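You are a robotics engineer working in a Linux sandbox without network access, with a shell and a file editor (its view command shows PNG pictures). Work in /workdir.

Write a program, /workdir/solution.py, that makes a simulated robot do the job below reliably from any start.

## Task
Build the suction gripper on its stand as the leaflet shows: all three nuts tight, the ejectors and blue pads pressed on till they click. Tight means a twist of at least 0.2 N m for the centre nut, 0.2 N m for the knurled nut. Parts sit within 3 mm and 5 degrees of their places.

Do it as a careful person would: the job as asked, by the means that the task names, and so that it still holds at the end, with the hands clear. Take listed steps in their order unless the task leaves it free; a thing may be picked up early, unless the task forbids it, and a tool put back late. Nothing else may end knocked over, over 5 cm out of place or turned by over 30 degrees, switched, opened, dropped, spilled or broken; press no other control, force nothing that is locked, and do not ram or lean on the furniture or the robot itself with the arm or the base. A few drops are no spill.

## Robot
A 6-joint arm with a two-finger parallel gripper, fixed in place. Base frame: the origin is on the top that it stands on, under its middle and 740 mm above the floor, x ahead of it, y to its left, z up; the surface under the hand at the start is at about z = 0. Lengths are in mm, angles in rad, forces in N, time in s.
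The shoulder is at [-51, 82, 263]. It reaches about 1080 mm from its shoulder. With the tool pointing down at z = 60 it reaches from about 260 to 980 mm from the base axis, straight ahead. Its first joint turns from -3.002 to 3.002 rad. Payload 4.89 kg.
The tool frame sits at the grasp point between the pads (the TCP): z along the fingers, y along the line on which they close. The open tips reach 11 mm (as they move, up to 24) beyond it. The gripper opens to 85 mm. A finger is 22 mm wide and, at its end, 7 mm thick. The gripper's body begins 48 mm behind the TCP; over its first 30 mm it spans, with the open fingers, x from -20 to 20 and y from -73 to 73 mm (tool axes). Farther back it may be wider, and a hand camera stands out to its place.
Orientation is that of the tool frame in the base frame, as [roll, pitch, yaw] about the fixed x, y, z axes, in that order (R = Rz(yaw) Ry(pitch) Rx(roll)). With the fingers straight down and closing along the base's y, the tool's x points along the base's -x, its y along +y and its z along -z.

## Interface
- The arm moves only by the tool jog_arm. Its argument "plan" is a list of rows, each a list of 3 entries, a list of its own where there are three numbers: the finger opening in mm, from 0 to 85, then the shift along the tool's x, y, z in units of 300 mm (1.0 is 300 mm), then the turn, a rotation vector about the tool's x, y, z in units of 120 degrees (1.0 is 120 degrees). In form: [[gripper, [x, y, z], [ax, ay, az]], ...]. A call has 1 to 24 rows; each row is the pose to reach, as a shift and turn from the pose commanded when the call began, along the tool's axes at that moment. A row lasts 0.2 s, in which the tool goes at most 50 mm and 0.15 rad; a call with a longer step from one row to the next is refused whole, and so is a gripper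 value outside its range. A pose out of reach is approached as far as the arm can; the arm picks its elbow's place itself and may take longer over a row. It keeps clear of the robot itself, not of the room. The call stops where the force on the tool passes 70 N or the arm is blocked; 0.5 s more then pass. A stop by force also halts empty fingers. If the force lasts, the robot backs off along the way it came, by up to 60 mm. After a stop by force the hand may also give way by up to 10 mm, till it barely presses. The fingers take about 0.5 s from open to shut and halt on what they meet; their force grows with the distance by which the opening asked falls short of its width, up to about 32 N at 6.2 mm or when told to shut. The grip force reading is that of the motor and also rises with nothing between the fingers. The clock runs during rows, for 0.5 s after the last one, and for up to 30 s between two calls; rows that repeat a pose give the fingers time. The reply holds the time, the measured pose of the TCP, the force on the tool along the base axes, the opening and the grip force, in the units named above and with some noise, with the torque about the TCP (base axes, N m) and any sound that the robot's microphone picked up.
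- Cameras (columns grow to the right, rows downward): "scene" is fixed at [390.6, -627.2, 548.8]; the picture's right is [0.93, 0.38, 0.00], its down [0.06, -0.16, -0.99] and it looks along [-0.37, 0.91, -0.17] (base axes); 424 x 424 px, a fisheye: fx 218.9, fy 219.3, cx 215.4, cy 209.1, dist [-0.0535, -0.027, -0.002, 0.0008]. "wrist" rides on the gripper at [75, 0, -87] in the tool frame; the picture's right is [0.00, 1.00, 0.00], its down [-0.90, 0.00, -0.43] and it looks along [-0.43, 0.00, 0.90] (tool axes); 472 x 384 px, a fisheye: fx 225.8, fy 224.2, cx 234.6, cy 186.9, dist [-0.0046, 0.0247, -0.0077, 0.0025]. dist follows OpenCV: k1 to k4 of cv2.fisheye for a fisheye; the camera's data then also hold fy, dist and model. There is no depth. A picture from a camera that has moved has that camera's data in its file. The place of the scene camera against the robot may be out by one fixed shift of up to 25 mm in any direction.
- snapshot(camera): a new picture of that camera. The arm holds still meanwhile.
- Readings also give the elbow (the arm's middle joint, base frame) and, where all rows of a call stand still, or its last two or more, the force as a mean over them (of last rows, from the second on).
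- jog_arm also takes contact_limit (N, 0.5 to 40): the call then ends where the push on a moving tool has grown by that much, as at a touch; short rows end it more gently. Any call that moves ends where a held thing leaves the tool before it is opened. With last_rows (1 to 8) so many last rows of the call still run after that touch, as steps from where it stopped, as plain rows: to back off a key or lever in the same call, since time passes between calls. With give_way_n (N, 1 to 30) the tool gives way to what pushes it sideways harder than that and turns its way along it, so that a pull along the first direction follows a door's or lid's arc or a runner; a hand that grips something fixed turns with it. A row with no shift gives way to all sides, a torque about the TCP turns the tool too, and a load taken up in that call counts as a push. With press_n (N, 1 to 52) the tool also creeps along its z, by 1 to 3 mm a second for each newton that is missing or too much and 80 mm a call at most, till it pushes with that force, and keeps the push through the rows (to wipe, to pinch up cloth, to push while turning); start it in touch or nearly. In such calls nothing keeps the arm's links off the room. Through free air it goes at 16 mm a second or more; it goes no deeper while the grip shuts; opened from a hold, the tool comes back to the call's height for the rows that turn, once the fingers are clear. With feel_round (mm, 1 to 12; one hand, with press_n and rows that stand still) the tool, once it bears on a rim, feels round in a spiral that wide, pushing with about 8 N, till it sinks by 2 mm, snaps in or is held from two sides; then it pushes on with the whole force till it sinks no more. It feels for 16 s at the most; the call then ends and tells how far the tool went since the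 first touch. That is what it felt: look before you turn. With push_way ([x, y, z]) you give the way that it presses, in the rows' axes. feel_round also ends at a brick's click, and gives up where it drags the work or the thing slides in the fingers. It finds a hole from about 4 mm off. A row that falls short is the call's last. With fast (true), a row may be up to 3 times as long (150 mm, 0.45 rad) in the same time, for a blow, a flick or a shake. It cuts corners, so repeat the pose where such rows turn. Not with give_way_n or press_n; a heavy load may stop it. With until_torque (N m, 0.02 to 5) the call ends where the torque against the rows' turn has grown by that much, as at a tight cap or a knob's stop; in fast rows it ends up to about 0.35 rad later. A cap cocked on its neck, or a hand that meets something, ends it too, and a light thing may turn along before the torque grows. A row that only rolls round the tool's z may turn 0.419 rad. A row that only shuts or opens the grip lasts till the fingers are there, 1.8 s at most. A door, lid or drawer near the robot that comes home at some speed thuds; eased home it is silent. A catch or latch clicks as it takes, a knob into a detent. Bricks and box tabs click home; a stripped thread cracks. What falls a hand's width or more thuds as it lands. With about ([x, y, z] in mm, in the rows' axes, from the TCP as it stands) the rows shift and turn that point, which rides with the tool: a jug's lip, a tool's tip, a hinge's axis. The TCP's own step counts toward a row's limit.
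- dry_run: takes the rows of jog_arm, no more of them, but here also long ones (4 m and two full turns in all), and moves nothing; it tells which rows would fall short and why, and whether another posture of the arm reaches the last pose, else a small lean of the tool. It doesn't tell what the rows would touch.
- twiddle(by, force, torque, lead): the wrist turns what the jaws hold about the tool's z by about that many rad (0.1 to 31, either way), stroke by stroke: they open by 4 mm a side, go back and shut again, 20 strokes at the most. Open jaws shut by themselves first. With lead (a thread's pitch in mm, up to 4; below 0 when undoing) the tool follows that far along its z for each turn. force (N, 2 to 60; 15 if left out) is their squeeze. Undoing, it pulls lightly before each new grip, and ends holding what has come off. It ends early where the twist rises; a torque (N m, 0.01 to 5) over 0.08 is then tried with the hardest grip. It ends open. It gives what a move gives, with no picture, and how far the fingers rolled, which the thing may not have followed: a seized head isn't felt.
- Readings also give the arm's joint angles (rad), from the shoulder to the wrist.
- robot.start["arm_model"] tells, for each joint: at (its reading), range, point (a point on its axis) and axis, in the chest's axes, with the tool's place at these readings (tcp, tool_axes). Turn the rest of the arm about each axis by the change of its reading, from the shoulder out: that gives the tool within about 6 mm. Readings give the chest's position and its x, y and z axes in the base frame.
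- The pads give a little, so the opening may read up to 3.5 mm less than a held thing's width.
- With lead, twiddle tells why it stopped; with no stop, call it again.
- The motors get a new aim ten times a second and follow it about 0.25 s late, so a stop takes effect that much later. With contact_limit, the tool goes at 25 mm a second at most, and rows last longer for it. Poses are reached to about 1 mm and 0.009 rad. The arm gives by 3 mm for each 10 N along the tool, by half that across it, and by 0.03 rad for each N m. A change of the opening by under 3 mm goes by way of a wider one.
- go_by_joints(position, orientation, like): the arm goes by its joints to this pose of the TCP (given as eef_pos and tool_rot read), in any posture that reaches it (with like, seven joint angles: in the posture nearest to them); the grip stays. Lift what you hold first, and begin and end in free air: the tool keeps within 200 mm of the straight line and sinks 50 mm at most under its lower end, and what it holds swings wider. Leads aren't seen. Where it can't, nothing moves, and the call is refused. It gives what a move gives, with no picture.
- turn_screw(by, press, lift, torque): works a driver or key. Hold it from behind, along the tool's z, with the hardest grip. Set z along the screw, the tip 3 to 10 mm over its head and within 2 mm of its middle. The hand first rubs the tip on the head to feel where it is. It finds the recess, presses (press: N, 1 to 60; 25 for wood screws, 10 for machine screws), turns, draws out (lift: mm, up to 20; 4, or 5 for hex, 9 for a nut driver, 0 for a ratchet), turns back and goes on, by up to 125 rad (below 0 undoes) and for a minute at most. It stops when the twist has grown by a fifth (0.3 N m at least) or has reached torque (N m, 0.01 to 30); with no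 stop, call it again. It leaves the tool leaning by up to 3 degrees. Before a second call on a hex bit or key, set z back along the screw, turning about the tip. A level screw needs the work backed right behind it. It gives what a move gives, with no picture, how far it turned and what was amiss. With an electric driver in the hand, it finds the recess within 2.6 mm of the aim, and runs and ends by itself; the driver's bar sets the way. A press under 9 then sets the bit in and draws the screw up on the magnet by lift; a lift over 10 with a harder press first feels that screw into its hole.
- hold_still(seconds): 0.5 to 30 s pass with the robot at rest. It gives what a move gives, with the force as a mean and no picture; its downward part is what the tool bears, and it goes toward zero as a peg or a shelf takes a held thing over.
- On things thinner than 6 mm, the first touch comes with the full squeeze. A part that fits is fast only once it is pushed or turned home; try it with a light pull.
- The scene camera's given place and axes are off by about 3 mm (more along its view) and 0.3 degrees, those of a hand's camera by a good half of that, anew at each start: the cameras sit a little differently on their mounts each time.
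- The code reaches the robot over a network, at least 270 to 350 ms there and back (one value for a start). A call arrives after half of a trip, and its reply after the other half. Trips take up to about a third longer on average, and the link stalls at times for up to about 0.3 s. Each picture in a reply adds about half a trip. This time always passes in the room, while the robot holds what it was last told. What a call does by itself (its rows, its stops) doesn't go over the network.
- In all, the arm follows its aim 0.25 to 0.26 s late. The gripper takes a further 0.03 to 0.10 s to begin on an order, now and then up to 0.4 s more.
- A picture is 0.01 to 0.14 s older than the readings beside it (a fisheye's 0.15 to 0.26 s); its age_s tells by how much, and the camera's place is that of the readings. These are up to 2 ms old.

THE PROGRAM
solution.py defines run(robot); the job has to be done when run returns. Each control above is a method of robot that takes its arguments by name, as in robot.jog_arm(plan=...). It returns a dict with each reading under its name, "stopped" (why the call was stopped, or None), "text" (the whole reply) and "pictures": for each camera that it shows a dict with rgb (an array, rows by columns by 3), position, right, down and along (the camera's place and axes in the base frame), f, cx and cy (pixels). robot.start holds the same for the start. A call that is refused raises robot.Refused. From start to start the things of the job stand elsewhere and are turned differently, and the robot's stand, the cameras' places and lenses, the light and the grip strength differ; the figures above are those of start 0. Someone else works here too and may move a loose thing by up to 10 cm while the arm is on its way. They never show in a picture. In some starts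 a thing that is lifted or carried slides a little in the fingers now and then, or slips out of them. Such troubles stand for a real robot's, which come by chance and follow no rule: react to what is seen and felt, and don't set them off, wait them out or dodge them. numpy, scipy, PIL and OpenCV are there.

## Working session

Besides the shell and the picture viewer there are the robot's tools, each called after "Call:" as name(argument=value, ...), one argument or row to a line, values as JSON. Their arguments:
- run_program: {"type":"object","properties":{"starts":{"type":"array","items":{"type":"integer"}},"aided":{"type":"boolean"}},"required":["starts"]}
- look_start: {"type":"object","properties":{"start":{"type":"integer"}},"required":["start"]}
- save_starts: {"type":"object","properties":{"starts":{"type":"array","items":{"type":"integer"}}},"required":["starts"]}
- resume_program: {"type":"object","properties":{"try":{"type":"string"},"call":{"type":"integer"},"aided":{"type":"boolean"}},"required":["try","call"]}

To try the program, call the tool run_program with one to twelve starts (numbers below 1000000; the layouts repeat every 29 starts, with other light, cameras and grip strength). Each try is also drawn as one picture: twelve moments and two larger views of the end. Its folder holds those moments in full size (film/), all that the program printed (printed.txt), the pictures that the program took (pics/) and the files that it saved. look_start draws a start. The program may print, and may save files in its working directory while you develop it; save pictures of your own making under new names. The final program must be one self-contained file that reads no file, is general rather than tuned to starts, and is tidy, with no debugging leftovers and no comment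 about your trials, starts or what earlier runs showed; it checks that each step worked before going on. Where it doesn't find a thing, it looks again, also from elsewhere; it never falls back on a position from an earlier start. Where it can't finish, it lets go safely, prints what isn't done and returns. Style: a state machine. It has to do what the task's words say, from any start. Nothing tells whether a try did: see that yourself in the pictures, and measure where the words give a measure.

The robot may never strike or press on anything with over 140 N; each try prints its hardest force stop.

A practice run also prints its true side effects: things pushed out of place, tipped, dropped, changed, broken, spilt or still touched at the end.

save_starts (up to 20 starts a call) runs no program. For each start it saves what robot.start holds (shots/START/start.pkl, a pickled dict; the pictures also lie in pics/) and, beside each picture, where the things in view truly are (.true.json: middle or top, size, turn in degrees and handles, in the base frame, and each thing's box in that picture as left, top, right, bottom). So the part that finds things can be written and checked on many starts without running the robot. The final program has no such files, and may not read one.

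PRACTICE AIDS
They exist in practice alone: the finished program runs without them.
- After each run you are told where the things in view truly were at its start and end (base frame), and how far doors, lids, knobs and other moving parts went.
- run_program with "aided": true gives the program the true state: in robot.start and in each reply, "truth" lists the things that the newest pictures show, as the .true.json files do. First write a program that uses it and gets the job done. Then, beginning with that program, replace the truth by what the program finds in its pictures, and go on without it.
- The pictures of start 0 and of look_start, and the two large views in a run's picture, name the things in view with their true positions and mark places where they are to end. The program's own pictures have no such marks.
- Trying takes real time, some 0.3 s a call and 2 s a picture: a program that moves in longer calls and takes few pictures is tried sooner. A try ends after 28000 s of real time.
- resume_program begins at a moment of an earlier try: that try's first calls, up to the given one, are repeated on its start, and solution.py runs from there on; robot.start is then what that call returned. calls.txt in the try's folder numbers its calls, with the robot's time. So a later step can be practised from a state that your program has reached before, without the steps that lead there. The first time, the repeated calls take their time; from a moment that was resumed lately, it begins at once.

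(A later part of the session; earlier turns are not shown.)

```bash
cd /workdir && cat dev/p7_grasp.py
```

```text
# -------------------------------------------------------------------- grasps

FITS = ((0.0, 6.0, 3.0), (0.5, 4.0, 1.5), (1.6, 2.5, 0.3))     # cost, gap beside the part, growth of the fingers
TRAVEL_ROOM, DRAG_BACK = 11.0, 36
REGRASP_COST, TOPPLED_COST, FLIP_COST = 3.0, 7.0, 0.7


@dataclasses.dataclass
class Grasp:
    """tool is the tool's pose in the part's frame.  A square grasp is along the part's axis.
    After any other the part is set down, turned in one of the rests."""
    tool: np.ndarray
    width: float
    opening: float
    square: bool
    cost: float
    flipped: bool
    rests: list
    back: float = 0.0
    way_out: tuple = ()


def grasp_options(kind, T):
    """All grasps of a part that lies at T, as (cost, numbers), cheapest first."""
    options, (deep, *_, shallow) = [], kind.depths
    leeway = 22 if kind.leans else 5 * (kind.joint != "screws")
    for hold, (frame, width) in enumerate(kind.holds(T)):
        up = (T @ frame)[2, :3]
        if abs(up[1]) > (0.8 if kind.leans else 0.35):
            continue
        plumb, sideways = np.arctan2(-up[0], -up[2]), hold < len(kind.faces)
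        rolls = (0, 0.2, -0.2, 0.4, -0.4) if kind.leans and sideways and tilt_of(T) < TOPPLED else (0,)
        leans = [0.0] + [wrap(plumb + 0.17 * i) for i in range(-8, 9) if abs(wrap(plumb + 0.17 * i)) > 0.08]
        for lean, roll, depth, offset in itertools.product(leans, rolls, kind.depths, kind.offsets):
            square, slant = sideways and lean == roll == 0 and abs(offset) <= leeway, abs(wrap(lean - plumb))
            cost = (REGRASP_COST * (not square) + slant + 0.6 * abs(lean) * (sideways or kind.leans) + 5 * abs(roll)
                    + 1.8 * (deep - depth) / (deep - shallow) + 2.5 * (depth == shallow)
                    + 2 * abs(offset) / max(max(kind.offsets), 1) + 0.3 * (width > kind.faces[0][1]))
            if slant < 1.4:
                options.append((cost, hold, lean, roll, depth, offset, square))
    return sorted(options)


def headroom(tool, width):
    """How high the lowest point of the hand is over the mat."""
    wrist = (at(tool, WRIST_SPHERES[:, :3])[:, 2] - WRIST_SPHERES[:, 3]).min() - 7
    return min(wrist, at(tool, gripper_points(round(width)))[:, 2].min())


def ways_to_rest(kind, T, frame, sideways):
    """Groups of turns in which a part taken from T may be set down, each with its cost, best first.
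    A flat part is let go at a slant from which it falls flat, a small one is righted a quarter
    turn at a time, and what can't be righted is moved as it lies."""
    as_it_lies, toppled = [pose(R=T[:3, :3])], tilt_of(T) > TOPPLED
    if kind.leans:
        axis = 1.05 * frame[:3, 1] if sideways else 0.7 * frame[:3, 0]
        yield 0.0, [np.eye(4)]
        yield 1.0, [pose(R=turn(s * axis)) for s in SIDES] if toppled else as_it_lies
    elif sideways:
        pitches = (0.0,) if tilt_of(T) < UPSIDE_DOWN else (PI / 2, -PI / 2)
        yield 0.0, [spin(y=pitch) @ pose(R=(FLIP @ inverse(frame))[:3, :3]) for pitch in pitches]
    if toppled:
        yield TOPPLED_COST, as_it_lies


def resting_poses(kind, rests, width, held):
    """Of these turns, those in which the held part can be set down, as poses over the origin."""
    poses = []
    for T in rests:
        T = shift(z=-lowest(kind, T)) @ T
        tool = T @ inverse(held)
        if headroom(tool, width) > -1.7:
            poses.append(T)
    return poses


def failures_at(T, shunned):
    return sum(apart(S, T) < 15 and np.linalg.norm(gap(S, T)[3:]) < 0.4 for S in shunned)


class Grasper:
    """Chooses how to take a part, where to put it aside and how to hold it over its seat."""

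    def __init__(self, planner, bench, hand):
        self.planner, self.bench, self.hand = planner, bench, hand

    def best(self, part, things, seat=None, shunned=(), limit=np.inf):
        """The cheapest grasp that clears the things; a square one has to suit the seat as well."""
        kind, arm, holds = part.kind, self.planner.arm, part.kind.holds(part.T)
        in_reach, best = {}, None
        for cost, hold, lean, roll, depth, offset, square in grasp_options(kind, part.T):
            if cost >= limit:
                break
            if not in_reach.get((hold, lean, roll), True):
                continue
            frame, width = holds[hold]
            depth += width / 2 * abs(np.sin(roll))
            width = width * np.cos(roll) + 2 * kind.waist * abs(np.sin(roll))
            tool = frame @ shift(offset * kind.leans) @ spin(y=lean) @ spin(x=roll) \
                @ shift(offset * (not kind.leans), 0, depth - tip_reach(width))
            T, held = part.T @ tool, inverse(tool)
            if headroom(T, width) < 1.0:
                continue
            for extra, turns in ways_to_rest(kind, part.T, frame, hold < len(kind.faces)):
                if rests := resting_poses(kind, turns, width, held):
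                    square, cost = square and not extra, cost + extra
                    break
            else:
                rests = []
            if cost >= limit or not (square or rests):
                continue
            if (hold, lean, roll) not in in_reach:
                in_reach[hold, lean, roll] = all(self.planner.free(T @ shift(z=z), np.zeros((0, 3)), things, -14)
                                                 for z in (0, -45))
            q = arm.joints(T) if in_reach[hold, lean, roll] else None
            if q is None:
                continue
            cost += 0.06 * abs(q[5]) + 2.0 * failures_at(T, shunned)
            for cramp, space, grow in FITS:
                grasp = Grasp(tool, width, round(width + 2 * space), square, cost + cramp, arm.flipped, rests)
                if grasp.cost < limit and self.reachable(part, grasp, grow, things):
                    if square and seat is not None and self.seating(seat, width, held) is None:
                        grasp.square, grasp.cost = False, grasp.cost + REGRASP_COST
                    if (grasp.square or rests) and grasp.cost < limit:
                        best, limit = grasp, grasp.cost
                    break
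        return best

    def reachable(self, part, grasp, grow, things):
        """Whether the fingers get to the part and out again with it; notes the ways in the grasp."""
        free, T = self.planner.free, part.T @ grasp.tool
        opened, closed = gripper_points(grasp.opening, grow), gripper_points(round(grasp.width), grow)
        near = [t for t in things + [part] if apart(t.T, T) < t.shape.solid.radius + 130]
        if any(t.room(at(T, opened), cap=1.0) < 1.0 for t in near) \
                or not free(T, opened, things + [part], 1.0) or not free(T, closed, things, 1.0):
            return False
        for grasp.back in range(12, 150, 12):
            hover = T @ shift(z=-grasp.back)
            if not free(hover, opened, things + [part], 1.0):
                return False
            if grasp.back > 40 and free(hover, opened, things + [part], TRAVEL_ROOM):
                break
        eye = (hover @ self.hand.mount)[:3, 3]
        top = at(part.T, part.shape.skin[::7])
        if np.mean(np.any([t.shape.solid.hides(at(inverse(t.T), top), at(inverse(t.T), eye))
                           for t in things if t.kind and apart(t.T, part.T) < 300] or [[0]], axis=0)) > 0.5:
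            return False
        load = at(inverse(grasp.tool), part.shape.skin)
        least = np.minimum([t.room(at(T, load)) for t in things], 0.5) - 0.8
        points = np.vstack([gripper_points(round(grasp.width)), load])
        for rise, way in ((0, UP), (0, -T[:3, 2]), (8, unit(-T[:3, 2] * (1, 1, 0.2)))):
            first = shift(z=rise) @ T
            for distance in (3, 7, *range(12, 170, 12)):
                last = shift(*distance * way) @ first
                if not free(last, points, things, least):
                    break
                if distance > 20 and free(last, points, things, TRAVEL_ROOM):
                    grasp.way_out = [inverse(T) @ P for P in (first, last)[rise == 0:]]
                    return True
        return False

    def seating(self, seat, width, held):
        """The turn of the seat's goal at which the hand can put the held part there, or None."""
        things, options = self.bench.obstacles(self.bench.loose), []
        for i in range(seat.kind.symmetry):
            goal = seat.goal @ spin(z=2 * PI * i / seat.kind.symmetry)
            q = self.planner.arm.joints(goal @ inverse(held))
            if q is not None:
                options.append((abs(q[5]), i, goal))
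        for grow, least in ((3.0, 0.5), (1.0, 0.0)):
            points = np.vstack([gripper_points(round(width) + extra, grow) for extra in (0, 8)])
            for _, _, goal in sorted(options):
                if all(self.planner.free(shift(z=rise) @ goal @ inverse(held), points, things, least)
                       for rise in (0, 20, 45, 75)):
                    return goal
        return None

    def needs_flip(self, seat):
        """Whether the seat is in reach only with the wrist flipped."""
        kind, reached = seat.kind, []
        frame, width = kind.holds(seat.goal)[0]
        tool = frame @ shift(z=kind.depths[0] - tip_reach(width))
        for flipped in (False, True):
            with self.planner.arm.posture(flipped):
                reached.append(self.seating(seat, width, inverse(tool)) is not None)
        return reached == [False, True]

    def free_spot(self, part, grasp, held, ghosts, shunned, flipped):
        """A pose on the bare mat at which the held part can be left, and taken up again in that posture."""
        bench, kind, roll = self.bench, part.kind, self.hand.reply["joint angles"][6]
        things = bench.obstacles([part])
        xs, ys = (np.arange(45 - size / 2, size / 2 - 44, 20) for size in (MAT_LENGTH, MAT_DEPTH))
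        spots = at(bench.mat, np.stack([*np.meshgrid(xs, ys), np.zeros((len(ys), len(xs)))], -1).reshape(-1, 3))
        radii = self.planner.arm.radius(spots)
        spots = spots[(radii > 340) & (radii < (560 if flipped or self.planner.arm.flipped else 800))]
        spots = spots[np.argsort(np.linalg.norm(spots - part.T[:3, 3], axis=1) - 2 * np.minimum(bench.inset(spots), 150)
                                 + 0.5 * np.linalg.norm(spots - bench.fixtures[0].T[:3, 3], axis=1))]
        above = [spots + z * UP for z in (3, 75)]
        clear = np.min([t.shape.solid.distances(at(inverse(t.T), points)).min(0)
                        for t in things[1:] + ghosts for points in above], axis=0)
        opened = gripper_points(round(grasp.width) + 12, 2.0)
        for room in (34, 22, 12):
            for spot in spots[clear > room + min(kind.half)]:
                if any(np.linalg.norm(spot - S[:3, 3]) < 50 for S in shunned):
                    continue
                options = []
                for rest, i in itertools.product(resting_poses(kind, grasp.rests, grasp.width, held), range(18)):
                    T = level(spot, yaw_of(bench.mat) + i * PI / 9) @ rest
                    q = self.planner.arm.joints(T @ inverse(held))
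                    if q is not None:
                        options.append((abs(q[5] - roll) + 3 * abs(q[4] - PI / 2), len(options), T))
                for _, _, T in sorted(options):
                    lying_there, tool = Thing(kind.shape, kind.settled(T), kind), T @ inverse(held)
                    outline = np.vstack([at(P, kind.shape.skin) for P in (T, lying_there.T)])
                    if bench.inset(outline).min() < 25 or any(t.room(outline) < room for t in things[1:] + ghosts):
                        continue
                    if not all(self.planner.free(P, opened, things[1:], 4.0) for P in
                               (tool, shift(z=40) @ tool, tool @ shift(z=-30), tool @ shift(z=-60))):
                        continue
                    with self.planner.arm.posture(flipped):
                        if self.best(lying_there, things + ghosts, limit=1.5 if tilt_of(lying_there.T) < 0.1 else 9):
                            return T
                    break
        return None

    def ways_to_the_open(self, part, things):
        """Level shifts on which the part meets nothing, those first that end clear of tall things and in easy reach."""
        skin, options = at(part.T, part.shape.skin), []
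        column = middle_of(part.kind, part.T) + np.outer((25, 50, 75), UP)
        least = [min(t.room(skin), 0.5) - 1.0 for t in things]

        def openness(way):
            room = min(t.room(column + way, cap=90) for t in things if t.shape.solid.high[2] + t.T[2, 3] > 45)
            return room - 0.5 * max(abs(self.planner.arm.radius(column[0] + way) - 570), 180)

        for i in range(12):
            for way in np.outer((1, 2, 3, 4), heading(yaw_of(seed_of(part)) + i * PI / 6)) * (18, 35)[part.kind.leans]:
                moved = skin + way
                if self.bench.inset(moved).min() < min(self.bench.inset(skin).min(), 40) \
                        or any(t.room(moved) < room for t, room in zip(things, least)):
                    break
                options.append((0.1 * np.linalg.norm(way) - openness(way), len(options), way))
        return [way for cost, _, way in sorted(options) if cost < 15 - openness(0)]

    def rough_grasps(self, part, things):
        """Poses and openings with the part anyhow between the fingers, the most upright first."""
        kind, skin, free = part.kind, at(part.T, part.shape.skin), self.planner.free
        middle, bottom = middle_of(kind, part.T), max(skin[:, 2].min(), 0)
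        along = part.T[:3, int(kind.half[1] > kind.half[0])] * max(kind.half)
        places = [middle + share * along for share in ((0, 0.3, -0.3, 0.6, -0.6, 0.9, -0.9) if kind.leans else (0,))]
        turns = [spin(z=i * PI / 12) @ spin(y=lean) @ FLIP @ spin(z=j * PI / 4)
                 for lean in (0, *np.arange(0.3, 1.3, 0.1)) for j in (0, 4, 1, 3, 5, 7)[:6 if lean else 1]
                 for i in range(24)]
        for tips, place, depth, height in itertools.product(turns, places, (4, -3), (2, 7, 13)):
            tips = pose((*(place + depth * tips[:3, 2])[:2], bottom + height + np.abs(tips[2, :2]) @ (11, 22)),
                        tips[:3, :3])
            x, y, z = at(inverse(tips), skin).T
            y = y[(np.abs(x) < 12) & (z < 0)]
            if len(y) > 7 and 10 < np.ptp(y) < 70:
                opening = round(np.ptp(y)) + 9
                T = tips @ shift(0, (y.min() + y.max()) / 2, -tip_reach(opening - 15))
                if all(free(T @ shift(z=-back), gripper_points(opening, 0.5), things + [part], 1 + back / 30)
                       for back in range(0, DRAG_BACK + 1, 12)):
                    yield T, opening

    def drag(self, part, shunned):
        """A rough grasp and a shift that drags the part into the open, as (pose, opening, shift), or None."""
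        things = self.bench.obstacles([part])
        ways, best = self.ways_to_the_open(part, things), None
        grasps = (grasp for grasp in self.rough_grasps(part, things) if not failures_at(grasp[0], shunned))
        for T, opening in itertools.islice(grasps, 60 * bool(ways)):
            for i, way in enumerate(ways):
                poses = between(T, shift(*way) @ T, 8) + [shift(*way) @ T @ shift(z=-DRAG_BACK)]
                if all(self.planner.free(P, gripper_points(opening, 0.5), things, 1.0) for P in poses[::-1]):
                    ways, best = ways[:max(i - 2, 0)], (T, opening, way)
                    break
        return best
```

```bash
cd /workdir && cat dev/p3_world.py dev/p4_hand.py
```

```text
# --------------------------------------------------------- obstacles and ways

class Thing:
    """A shape in its place, with the latest views that show it there."""

    def __init__(self, shape, T, kind=None, views=()):
        self.shape, self.T, self.kind, self.views = shape, T, kind, list(views)

    def room(self, centres, radii=0.0, cap=40.0):
        """The least distance between this thing and those spheres, up to the cap."""
        solid = self.shape.solid
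        local = self.T[:3, :3].T @ (centres.T - self.T[:3, 3:])
        near = np.maximum(solid.low[:, None] - local, local - solid.high[:, None]).max(0) - radii < cap
        if not near.any():
            return cap
        return min(cap, (solid.distances(local[:, near].T).min(0) - (radii + np.zeros(len(near)))[near]).min())


def blockers(things):
    return [(thing.shape.solid, thing.T) for thing in things]


WRIST_SPHERES = np.array([(0, 0, -95, 39), (0, 0, -130, 40), (0, 0, -170, 42), (0, 0, -210, 44),
                          (0, 0, -260, 46), (80, 0, -100, 26), (48, 0, -120, 24)], float)
CASINGS = np.array([-17, 8, 21, 3, 3])      # from the upper arm on, how far each link stands out of its spheres


def spacing(spheres, others):
    return (np.linalg.norm(spheres[:, None, :3] - others[:, :3], axis=2) - spheres[:, 3:] - others[:, 3]).min()


class Planner:
    """Finds ways on which the arm and the points that ride on the tool touch nothing."""

    def __init__(self, kinematics, home):
        self.arm, self.home = kinematics, kinematics.coordinates(home)

    def body(self, T, points):
        """Spheres that cover the arm at this pose and the places of the points,
        or None if it is out of reach or brings the robot too near to itself."""
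        q = self.arm.joints(T)
        if q is None:
            return None
        links = self.arm.spheres(q)
        trunk, forearm, wrist = links[:3].reshape(-1, 4), links[4], links[5:].reshape(-1, 4)
        head = np.c_[at(T, WRIST_SPHERES[:, :3]), WRIST_SPHERES[:, 3]]
        load = np.c_[at(T, points), np.zeros(len(points))]
        hand = np.vstack([head, load[::len(load) // 120 + 1]])
        if spacing(hand, trunk) < 28 or spacing(wrist, trunk) < 15 or spacing(hand, forearm) < 24:
            return None
        links[2:, :, 3] += CASINGS[:, None]
        return np.vstack([*links[2:], head + (0, 0, 0, 3)]), load[:, :3]

    def each_room(self, T, body, things, caps):
        spheres, load = body
        size = np.sqrt(((load - T[:3, 3]) ** 2).sum(1).max(initial=0))
        for thing, cap in zip(things, caps):
            room = thing.room(spheres[:, :3], spheres[:, 3], cap)
            if len(load) and apart(thing.T, T) < size + thing.shape.solid.radius + cap:
                room = thing.room(load, cap=room)
            yield room

    def rooms(self, T, points, things):
        body = self.body(T, points)
        return None if body is None else np.array(list(self.each_room(T, body, things, itertools.repeat(40.0))))

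    def free(self, T, points, things, least):
        """Whether the pose is in reach, with that much room (one figure, or one for each thing)."""
        body, least = self.body(T, points), np.broadcast_to(least, len(things))
        return body is not None and all(room >= cap for room, cap in zip(self.each_room(T, body, things, least), least))

    def on_leg(self, a, b, share):
        """The pose that far from a to b.  The wrist goes straight, but not near the base."""
        c = a + share * (b - a)
        chord = (1 - share) * a[1] * heading(a[0]) + share * b[1] * heading(b[0])
        c[1] = max(np.linalg.norm(chord), min(c[1], 400))
        return self.arm.tool(c)

    def leg(self, a, b, step=45.0):
        """Poses from a (left out) to b, both given as the arm's coordinates."""
        count = 1
        while True:
            poses = [self.on_leg(a, b, share) for share in np.linspace(0, 1, count + 1)]
            steps = np.array([gap(A, B) for A, B in zip(poses, poses[1:])])
            need = (np.linalg.norm(steps.reshape(-1, 2, 3), axis=2) * (1, 320)).max() / step
            if need <= 1:
                return poses[1:]
            count = int(count * need) + 1

    def way(self, A, B, points, things, pace, margin=15.0):
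        """Poses that lead from A to B, with a halt at each corner, or None."""
        a, b = self.arm.coordinates(A), self.arm.coordinates(B)
        end = self.rooms(B, points, things)
        if end is None or a is None or end.min() < -5:
            return None
        begin = self.rooms(A, points, things)
        least = np.minimum(margin, np.minimum(end, end if begin is None else begin) - 2)

        def clear(c, d, step=15.0):
            poses = self.leg(c, d, step)[:-1 if d is b else None]
            poses = [T for T in poses if begin is not None or apart(T, A) > 60]
            return all(self.free(T, points, things, least) for T in poses)

        for route in itertools.chain(self.routes(a, b), self.grown_routes(a, b, clear)):
            stops = [a, *route, b]
            legs = [(c, d) for c, d in zip(stops, stops[1:]) if np.abs(c - d).max() > 1e-6]
            if all(clear(c, d, step) for step in (60, 15) for c, d in legs):
                return [T for c, d in legs for T in self.leg(c, d, pace) + [self.arm.tool(d)]][:-2] + [B]
        return None

    def routes(self, a, b):
        """The plain routes, lowest first."""
        def raised(c, height, reach):
            via = c.copy()
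            via[2] = max(height, c[2])
            via[1] = np.clip(c[1], reach, 700 - 1.5 * via[2] if self.arm.flipped else 860 - 0.3 * via[2])
            return via

        yield []
        for reach, height in itertools.product((0, 330, 430), (100, 160, 220, 300)):
            up_a, up_b = raised(a, height, reach), raised(b, height, reach)
            yield from ([up_a, up_b], [up_a, np.r_[up_a[:3], up_b[3:]], up_b], [up_a, np.r_[up_b[:3], up_a[3:]], up_b])

    def grown_routes(self, a, b, clear):
        """A route found by growing a tree of random steps from each end till the two meet."""
        random, scale = np.random.default_rng(0), np.array([500, 1, 1, 250, 250, 100])
        trees = [[a]], [[b]]
        for i in range(240):
            tree, other = trees[i % 2], trees[1 - i % 2]
            branch = tree[random.integers(len(tree))]
            pull = self.arm.coordinates(self.arm.tool(branch[-1]) @ shift(z=-60)) if i < 6 else None
            node = branch[-1] + (random.normal(size=6) + (0, 0, 0.7, 0, 0, 0)) * 60 / scale if pull is None else pull
            if not clear(branch[-1], node):
                continue
            tree.append(branch + [node])
            nearest = min(other, key=lambda nodes: np.linalg.norm((nodes[-1] - node) * scale))
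            for route in itertools.islice(self.routes(node, nearest[-1]), 0, 13, 6):
                stops = [node, *route, nearest[-1]]
                if all(clear(c, d, 60) for c, d in zip(stops, stops[1:])):
                    yield (branch + stops + nearest[-2::-1])[::-1 if i % 2 else 1][1:-1]


# ------------------------------------------------------------------ the bench

MAT_LENGTH, MAT_DEPTH = 1280.0, 700.0
MAT = Shape([block(MAT_LENGTH / 2, MAT_DEPTH / 2, -40, 0)]).rim(0, MAT_LENGTH / 2, MAT_DEPTH / 2, GREEN)


def is_green(colours, darkest=45):
    red, green, blue = np.moveaxis(colours, -1, 0)
    return (green > 1.12 * red + 3) & (green > 0.98 * blue) & (green > darkest)


def find_mat(views):
    """The pose of the green mat: x along it, y toward its back, where the robot stands."""
    cell, count = 10.0, 300
    steps = (np.arange(count) - (count - 1) / 2) * cell
    points = np.stack([*np.meshgrid(steps, steps), np.zeros((count, count))], -1).reshape(-1, 3)
    green, seen = np.zeros((2, len(points)), bool)
    for view in views:
        near = np.flatnonzero(np.linalg.norm(points - view.eye, axis=1) < 2.6 * view.eye[2])
        near = near[view.sees(points[near])]
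        seen[near] = True
        green[near] |= is_green(view.colours(points[near]))
    votes = np.where(green, 1.0, -0.4 * seen).reshape(count, count).astype(np.float32)
    best = (-np.inf,)
    for degrees in np.arange(0, 180, 1.5):
        matrix = cv2.getRotationMatrix2D(((count - 1) / 2,) * 2, degrees, 1)
        sums = cv2.boxFilter(cv2.warpAffine(votes, matrix, (count, count)), -1,
                             (int(MAT_LENGTH / cell), int(MAT_DEPTH / cell)), normalize=False)
        _, score, _, (column, row) = cv2.minMaxLoc(sums)
        best = max(best, (score, np.radians(degrees), steps[column] - cell / 2, steps[row] - cell / 2))
    score, yaw, x, y = best
    T = level((0, 0, 0), yaw) @ shift(x, y)
    if at(inverse(T), (0, 0, 0))[1] < 0:
        T = T @ spin(z=PI)
    return fit(MAT, T, views, spread=(30, 30, 0.1, 1e-4, 1e-4, 0.03), reaches=(8, 5, 3))[0], score


PANEL = Shape([(-MAT_LENGTH / 2 - 20, MAT_DEPTH / 2 - 5, 0, MAT_LENGTH / 2 + 20, MAT_DEPTH / 2 + 80, 720)])
ROBOT_STAND = Shape([(-150, -235, 76, 150, 140, 100)], [(0, 0, 0, 76, 132), (-100, -180, 100, 1300, 45)])
SLOPE = np.array([0, 0.451, 0.892])
LEAFLET, LEAFLET_ZONE = (Shape([(-half, 0.506 * z + 1, 0, half, 195, z + 19) for z in range(0, 266, 19)])
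                         for half in (212, 320))
LEAFLET.line((-210, 0, 0), (210, 0, 0), -SLOPE, (1, 0, 0))
for end in (-1, 1):
    LEAFLET.line((210 * end, 0, 0), (210 * end, 0, 0) + 200 * SLOPE, (end, 0, 0), (1, 0, 0))


def find_leaflet(mat, views):
    """The pose of the leaflet's lower edge, which stands on the back half of the mat."""
    across, rising = np.linspace(-190, 190, 12), np.linspace(10, 70, 4)
    inside = [(x, 0, 0) + 14 * SLOPE for x in across] + [(x, 0, 0) + s * SLOPE for x in (-198, 198) for s in rising]
    outside = [(x, -12, 0) for x in across] + [(x, 0, 0) + s * SLOPE for x in (-222, 222) for s in rising]
    points, signs = np.array(inside + outside), np.repeat([-1, 1], len(inside))
    poses = [mat @ level((x, y, 0), yaw) for x in range(-300, 301, 10) for y in range(-20, 221, 10)
             for yaw in np.arange(-0.35, 0.36, 0.04)]
    points = np.array([at(T, points) for T in poses])
    scores = sum(((is_green(view.colours(points)) - 0.5) * view.sees(points) * signs).mean(1)
                 for view in views) / len(views)
    T = poses[scores.argmax()]
    board = Shape([(-200, 100, 0, 200, 195, 1)])
    board.tops = LEAFLET.tops
    return fit(board, T, views, spread=(20, 20, 0.1, 1e-4, 1e-4, 0.05), reaches=(6, 4, 2))


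# -------------------------------------------------------------------- motion

def between(A, B, step=45.0, angle=0.135):
    """Poses on the straight way from A (left out) to B."""
    way, vector = B[:3, 3] - A[:3, 3], gap(A, B)[3:]
    count = int(max(np.linalg.norm(way) / step, np.linalg.norm(vector) / angle)) + 1
    return [pose(A[:3, 3] + way * f, A[:3, :3] @ turn(vector * f))
            for f in np.arange(1, count + 1) / count]


WARNINGS = ("out of reach", "leant on something")
WOBBLE = [spin(*[angle] * 3) for angle in (0.014, -0.011, 0.008, -0.005, 0.003, -0.0015, 0)]


class Hand:
    """The robot's controls in terms of poses.  T is the measured pose of the tool
    and aim the commanded one; sure tells whether aim is known exactly."""

    def __init__(self, robot):
        self.robot = robot
        self.opening, self.snapped = 85.0, False
        self.note(robot.start, lost=True)
        self.sightings = []
        self.mount = inverse(self.T) @ given_pose(robot.start["pictures"]["wrist"])
        self.first_view = self.view(robot.start["pictures"]["wrist"])

    def note(self, reply, lost=False):
        self.reply = reply
        self.T = pose(reply["eef_pos"], Rotation.from_euler("xyz", reply["tool_rot"]).as_matrix())
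        self.width = reply["width"]
        self.listen(reply)
        if lost:
            self.aim, self.sure = self.T, False
        return reply

    def listen(self, reply):
        sounds = [line for line in reply.get("text", "").splitlines() if line.startswith("heard")]
        self.snapped |= any("snap" in sound or "click" in sound for sound in sounds)

    def rows(self, poses):
        steps = [gap(self.aim, T) for T in poses]
        return [[float(self.opening), (s[:3] / 300).tolist(), (s[3:] / (2 * PI / 3)).tolist()]
                for s in steps]

    def follow(self, poses, **options):
        """Goes through the poses; returns why it was stopped, or None."""
        while poses:
            count = 1
            while count < min(24, len(poses)) and np.linalg.norm(gap(self.aim, poses[count])[3:]) < 2.7:
                count += 1
            batch, poses = poses[:count], poses[count:]
            reply = self.robot.jog_arm(plan=self.rows(batch), **options)
            stop = reply["stopped"] or next((words for words in WARNINGS if words in reply["text"]), None)
            self.aim = batch[-1]
            self.note(reply, lost=bool(stop))
            if stop:
                return stop
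        return None

    def line(self, T, step=45.0, **options):
        return self.follow(between(self.aim, T, step), **options)

    def feel(self, T, limit, step=2.5):
        """Goes slowly to T; tells whether it touched something on the way."""
        return self.line(T, step, contact_limit=limit) is not None

    def settle(self, T, tolerance):
        """Goes to T and shakes the joints loose till the tool stands within that tolerance sideways."""
        self.resync()
        poses = between(self.aim, T, 12.0)
        for shaken in range(3):
            stop, off = self.follow(poses), gap(T, self.T)[:2]
            if stop or np.linalg.norm(off) < tolerance:
                return
            poses = [T @ shift(*-0.8 * off * shaken) @ wobble for wobble in WOBBLE]

    def resync(self):
        """Makes the commanded pose known again; the tool has to be in free air."""
        if not self.sure:
            with contextlib.suppress(self.robot.Refused):
                self.swing(self.aim, self.reply["joint angles"])

    def swing(self, T, joints):
        """Goes to T by the joints, in the posture nearest to those."""
        angles = Rotation.from_matrix(T[:3, :3]).as_euler("xyz")
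        self.note(self.robot.go_by_joints(position=T[:3, 3].tolist(), orientation=angles.tolist(), like=list(joints)))
        self.aim, self.sure = T, True

    def press(self, force, rows, **options):
        """Pushes along the tool, giving way sideways or feeling round."""
        options = options or {"give_way_n": 1.5}
        self.note(self.robot.jog_arm(plan=self.rows([self.aim] * rows), press_n=force, **options), lost=True)

    def twiddle(self, by, **options):
        return self.note(self.robot.twiddle(by=by, **options), lost=True)

    def grip(self, opening):
        self.opening = float(np.clip(opening, 0, 85))
        self.follow([self.aim])

    def view(self, picture):
        """A picture's own data give the pose of its moment, apart from two fixed shifts
        against the readings: one in the tool's axes and one in the base's."""
        given = given_pose(picture)
        self.sightings.append((self.T, given))
        tools, cameras = np.array(self.sightings[:14]).transpose(1, 0, 2, 3)
        terms = np.vstack([np.hstack([T[:3, :3], np.eye(3)]) for T in tools] + [0.1 * np.eye(6)[3:]])
        shifts = np.linalg.lstsq(terms, np.r_[(cameras - tools)[:, :3, 3].ravel(), 0, 0, 0], rcond=None)[0]
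        twist = Rotation.from_matrix(tools[:, :3, :3].transpose(0, 2, 1) @ cameras[:, :3, :3]).mean()
        tool = shift(*-shifts[3:]) @ given @ inverse(pose(shifts[:3], twist.as_matrix()))
        return View(picture, tool, self.mount, self.width)

    def look(self):
        reply = self.robot.snapshot(camera="wrist")
        self.listen(reply)
        return self.view(reply["pictures"]["wrist"])
```

```bash
cd /workdir && cat dev/p5_parts.py
```

```text
# ----------------------------------------------------------------- the parts

SIDES = (-1, 1)
STEEP, TOPPLED, UPSIDE_DOWN = 0.72, 1.0, 2.2
DOWELS, DECK = 19.0, 86.0
BEAM_STUDS, EJECTOR_SEATS, POSTS = 122.0, 64.0, list(itertools.product((-17.0, 17.0), (-51.0, 51.0)))


def drilled(shape, top):
    for (z, face), (x, radius) in itertools.product(((top, 1), (0.2, -1)), ((0, 4.1), (DOWELS, 3.1), (-DOWELS, 3.1))):
        shape.ring(z, radius, HOLE, x, face=face)
    return shape


def slab(half_x, half_y, height, rods):
    shape = Shape([block(half_x, half_y, 0, height)], rods).rim(height - 0.2, half_x, half_y, PALE, wall=height - 0.2)
    return drilled(shape.silhouette(PALE, [0], (-1.0, GRAZING)), height - 0.2)


def stand_shape():
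    shape = Shape([block(70, 55, 0, 10)], [(0, 0, 10, 40, 27), (0, 0, 40, 50, 31), (0, 0, 50, 97, 3.9)]
                  + [(s * DOWELS, 0, 50, 81, 3) for s in SIDES])
    shape.rim(8.5, 69.8, 54.9, DARK, wall=8.5).ring(50, 30.9, LIGHT, wall=10).flank(53, 93, 3.8, ANY)
    for s in SIDES:
        shape.flank(53, 78, 2.9, ANY, s * DOWELS)
        shape.ring(11.5, 4.6, LIGHT, s * 57, -42).ring(11.5, 4.6, LIGHT, s * 57, 42)
    return shape


def beam_shape():
    studs = [(s * BEAM_STUDS, 0, 12, 35, 3.9) for s in SIDES]
    dowels = [(s * BEAM_STUDS + t * DOWELS, 0, 12, 19, 2.9) for s in SIDES for t in SIDES]
    pins = [(s * EJECTOR_SEATS + t * 10, 0, 12, 20, 2.4) for s in SIDES for t in SIDES]
    shape = slab(150, 20, 12, studs + dowels + pins)
    for x, *_ in pins:
        shape.flank(13, 18, 2.35, GOLD, x).ring(19, 2.2, GOLD, x, wall=7)
    return shape


def plate_shape():
    rods = [(x, y, *piece) for x, y in POSTS
            for piece in ((8, 12, 7.5), (12, 31, 4.8), (31, 33, 5.9), (33, 42, 2.8))]
    shape = slab(28, 62, 8, rods)
    for x, y in POSTS:
        shape.ring(32.8, 5.85, GOLD, x, y, wall=2).flank(36, 40, 2.8, GOLD, x, y)
    return shape


def ejector_shape():
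    shape = Shape([block(18.6, 8.7, 0.1, 23.8)], [(0, 0, 24, 35.5, 6)] + [(s * 13, 0, 24, 29, 4.6) for s in SIDES])
    shape.silhouette(DARK, [0]).ring(35, 6, (1, 0, 0), wall=11).flank(26, 33, 6, (1, 0, 0))
    return shape.ring(29, 4.6, BLUE, -13).ring(29, 4.6, BLUE, 13)


STAND, BEAM, PLATE, EJECTOR = stand_shape(), beam_shape(), plate_shape(), ejector_shape()
ADAPTER = drilled(Shape(rods=[(0, 0, 0.2, 19.4, 27.4)]).silhouette(RED, [0]).ring(19.4, 27.4, (0.8, -0.4, -0.1)), 19.8)
CENTRE_NUT = Shape(rods=[(0, 0, 5.2, 14, 13.8), (0, 0, 0, 5.2, 7.8)])
CENTRE_NUT.ring(14, 13.7, ANY).ring(14, 4.2, ANY).silhouette(ANY, [0, 1], (-0.5, 0.5))
CENTRE_NUT.ring(5.2, 13.7, ANY, face=-1).ring(0, 4.2, HOLE, face=-1).ring(0, 7.8, ANY, wall=5.2, face=-1)
KNURLED_NUT = Shape(rods=[(0, 0, 5.3, 13.9, 13.7), (0, 0, 0, 5.3, 7.7)]).silhouette(DARK, [0, 1])
KNURLED_NUT.ring(13.9, 4.35, FAINT_HOLE).ring(0, 4.35, FAINT_HOLE, face=-1)
PAD = Shape(rods=[(0, 0, 0, 9, 6.4), (0, 0, 10.3, 11.3, 9.2), (0, 0, 19.3, 20.2, 10.1), (0, 0, 9, 19.3, 7)])
PAD.silhouette(BLUE, [0, 1, 2])


def tray_shape(half_x, half_y, height, boxes):
    shape = Shape([block(half_x, half_y, 0, height), *boxes]).rim(height, half_x, half_y, DARK, wall=height)
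    for sx, sy in itertools.product(SIDES, SIDES):
        shape.ring(height + 0.7, 2.9, LIGHT, sx * (half_x - 7), sy * (half_y - 7.3))
    return shape


PLATE_RACK = tray_shape(100, 62, 4, [block(87, 4, 4, 16, y=s * 40) for s in SIDES])
BEAM_REST = tray_shape(99.7, 30, 4, [block(4, 26, 4, 16, x=s * 80) for s in SIDES])
PAD_TRAY = tray_shape(109.4, 54.7, 8, [block(2.2, 2.2, 8, 13, x, s * 30) for x in (-78, -26, 26, 78) for s in SIDES])


def lying(height, lift, roll=0.0, pitch=0.0, turns=1, period=2 * PI):
    """Poses of a thing that is rolled and pitched about the point at that height
    on its axis, with this point at lift above the mat, in so many turns."""
    return [level((0, 0, lift), period * i / turns) @ spin(y=pitch) @ spin(x=roll) @ shift(z=-height)
            for i in range(turns)]


@dataclasses.dataclass(eq=False)
class Kind:
    """A sort of thing: how it is found, held and put on."""
    name: str
    shape: Shape
    paint: str                          # it shows as a patch of this paint,
    half: tuple                         # of this half size,
    height: float                       # this high over the mat
    count: int = 1
    faintest: float = 0.3               # the least score of such a patch
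    usual: tuple = (np.eye(4),)         # poses that it lies in, about
    odd: tuple = ()                     # the same when it has toppled
    leans: bool = False                 # whether it is flat and may lie aslant on other things
    symmetry: int = 2                   # turns in which it is the same; many if it is round
    faces: tuple = ()                   # (turn, width) of each way to close the fingers on its sides
    waist: float = 0.0                  # height of the middle of those faces
    depths: tuple = ()                  # how far the tips may go past the waist, best first
    offsets: tuple = (0,)               # how far off its middle it may be held
    joint: str = "rests"                # rests, screws or snaps
    entry: float = 0.0                  # height over its seat at which it meets the pins

    def holds(self, T):
        """For each way to close the fingers on it as it lies: the frame of the finger tips, and the width."""
        waist, top = self.waist * (0.77 if tilt_of(T) > UPSIDE_DOWN else 1), self.shape.solid.high[2]
        sides = [(spin(z=face) @ shift(z=waist) @ FLIP, width) for face, width in self.faces]
        if self.leans:
            edges = [spin(z=face) @ shift(0, s * (10 - width / 2), self.waist) @ spin(x=-s * PI / 2)
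                     for face, width in self.faces for s in SIDES]
            return sides + [(frame, 2 * self.waist) for frame in edges]
        return sides + [(shift(z=top / 2) @ spin(x=s * PI / 2), top) for s in SIDES if self.odd]

    def patches(self):
        """The half size and height of its patch; a flat part on its long edge shows another."""
        edge = tuple(half if half == max(self.half) else self.waist for half in self.half)
        return [(self.half, self.height)] + [(edge, 2 * min(self.half))] * self.leans

    def settled(self, T):
        """How it lies on the mat once it has been let go at T."""
        if not self.leans or tilt_of(T) > 1.3:
            return T
        points = at(T, self.shape.skin)
        foot = points[points[:, 2] < points[:, 2].min() + 0.5].mean(0)
        T = pose(foot, turn(unit(np.cross(T[:3, 2], UP)) * tilt_of(T))) @ shift(*-foot) @ T
        return level(T[:3, 3] * (1, 1, 0), yaw_of(T))

    @property
    def spread(self):
        return np.array([15, 15, 12, 0.3, 0.3, 0.3] if self.leans else [15, 15, FIXED, FIXED, FIXED, 0.3])


def all_round(width):
    return tuple((i * PI / 12, width) for i in range(24))


def slants(height, table):
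    return [T for lift, roll, pitch in table for T in lying(height, lift, roll, pitch)]


STANDS = Kind("stand", STAND, "plain", (70, 55), 12)
TRAYS = [Kind("plate rack", PLATE_RACK, "grey", (100, 62), 5), Kind("pad tray", PAD_TRAY, "grey", (109, 55), 8),
         Kind("beam rest", BEAM_REST, "plain", (100, 30), 5)]
ADAPTERS = Kind("flange adapter", ADAPTER, "red", (27, 27), 19, usual=lying(0, 0, turns=10, period=PI),
                faces=all_round(55.5), waist=10, depths=(6, 2, -3), entry=47)
BEAMS = Kind("cross beam", BEAM, "white", (150, 20), 22, leans=True,
             usual=slants(12, [(12, 0, 0), (28, 0, 0), (25, 0, 0.1), (25, 0, -0.1),
                               (24, 0.3, 0), (24, -0.3, 0), (24, 0.6, 0), (24, -0.6, 0)]),
             odd=lying(6, 20, roll=PI / 2, turns=2) + lying(6, 20, roll=2.18, turns=2),
             faces=((0, 40), (PI, 40)), waist=6, depths=(4, 2.5, 1, -0.5, -2),
             offsets=(0, 10, -10, 20, -20, 32, -32), entry=27)
PLATES = Kind("pad plate", PLATE, "white", (28, 62), 14, count=2, leans=True,
              usual=slants(8, [(8, 0, 0), (22, 0, 0), (18, 0.2, 0), (18, -0.2, 0), (18, 0, 0.3), (18, 0, -0.3)]),
              odd=lying(42, 0, roll=PI) + lying(4, 28, pitch=PI / 2, turns=2) + lying(4, 28, pitch=1.77, turns=2),
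              faces=((PI / 2, 56), (-PI / 2, 56)), waist=4, depths=(2.5, 1, -0.5),
              offsets=(0, 10, -10, 20, -20, 32, -32, 44, -44), entry=23)
NUT = dict(odd=lying(14, 0, roll=PI) + lying(9.6, 13.8, roll=PI / 2, turns=24) + lying(9.6, 12.3, roll=0.72, turns=12),
           symmetry=12, faces=all_round(27.6), waist=9.6, depths=(6.5, 4.5, 2.5, 0.5, -1.5),
           offsets=(0, 4, -4, 8, -8), joint="screws", entry=15)
CENTRE_NUTS = Kind("centre nut", CENTRE_NUT, "white", (13, 13), 14, faintest=0.12, **NUT)
KNURLED_NUTS = Kind("knurled nut", KNURLED_NUT, "black", (13, 13), 11, count=2, faintest=0.2, **NUT)
EJECTORS = Kind("ejector", EJECTOR, "navy", (16, 16), 29, count=2, faintest=0.08,
                usual=lying(0, 0, turns=8, period=PI),
                odd=lying(14, 9, roll=PI / 2, turns=30) + lying(14, 19, pitch=PI / 2, turns=24),
                faces=((0, 18), (PI, 18), (PI / 2, 37.6), (-PI / 2, 37.6)), waist=13, depths=(7, 4, 1, -3),
                offsets=(0, 5, -5, 10, -10), joint="snaps", entry=8)
PADS = Kind("pad", PAD, "blue", (10, 10), 20, count=8, symmetry=12,
            odd=lying(20.7, 0, roll=PI) + lying(11.3, 9.3, roll=1.28, turns=18) + lying(11.3, 9.7, roll=1.53, turns=18),
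            faces=all_round(20), waist=15, depths=(9, 6.5, 4, 1.5), offsets=(0, 4, -4, 8, -8), joint="snaps", entry=8)
FINDING_ORDER = [BEAMS, PLATES, *TRAYS, ADAPTERS, PADS, EJECTORS, KNURLED_NUTS, CENTRE_NUTS]


class Seat:
    """The place of one part, on the stand or on a part in an earlier seat."""

    def __init__(self, kind, base, x, y, z):
        self.kind, self.base, self.offset = kind, base, shift(x, y, z)
        self.part, self.done, self.flipped = None, False, False
        self.setbacks = self.checked = self.moves = self.sweeps = 0

    @property
    def goal(self):
        return self.base.T @ self.offset

    @property
    def T(self):
        return self.goal if self.part is None else self.part.T

    def lined_up(self, T):
        off = gap(self.goal, T)
        return np.linalg.norm(off[:2]) < 2.5 and np.linalg.norm(off[3:5]) < 0.2


def leaflet_order(stand):
    beam = Seat(BEAMS, stand, 0, 0, 70)
    plates = [Seat(PLATES, beam, s * BEAM_STUDS, 0, 12) for s in SIDES]
    return [Seat(ADAPTERS, stand, 0, 0, 50), beam, Seat(CENTRE_NUTS, stand, 0, 0, 82), *plates,
            *[Seat(KNURLED_NUTS, beam, s * BEAM_STUDS, 0, 20) for s in SIDES],
            *[Seat(EJECTORS, beam, s * EJECTOR_SEATS, 0, 12) for s in SIDES],
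            *[Seat(PADS, plate, x, y, 34) for plate in plates for x, y in POSTS]]
```

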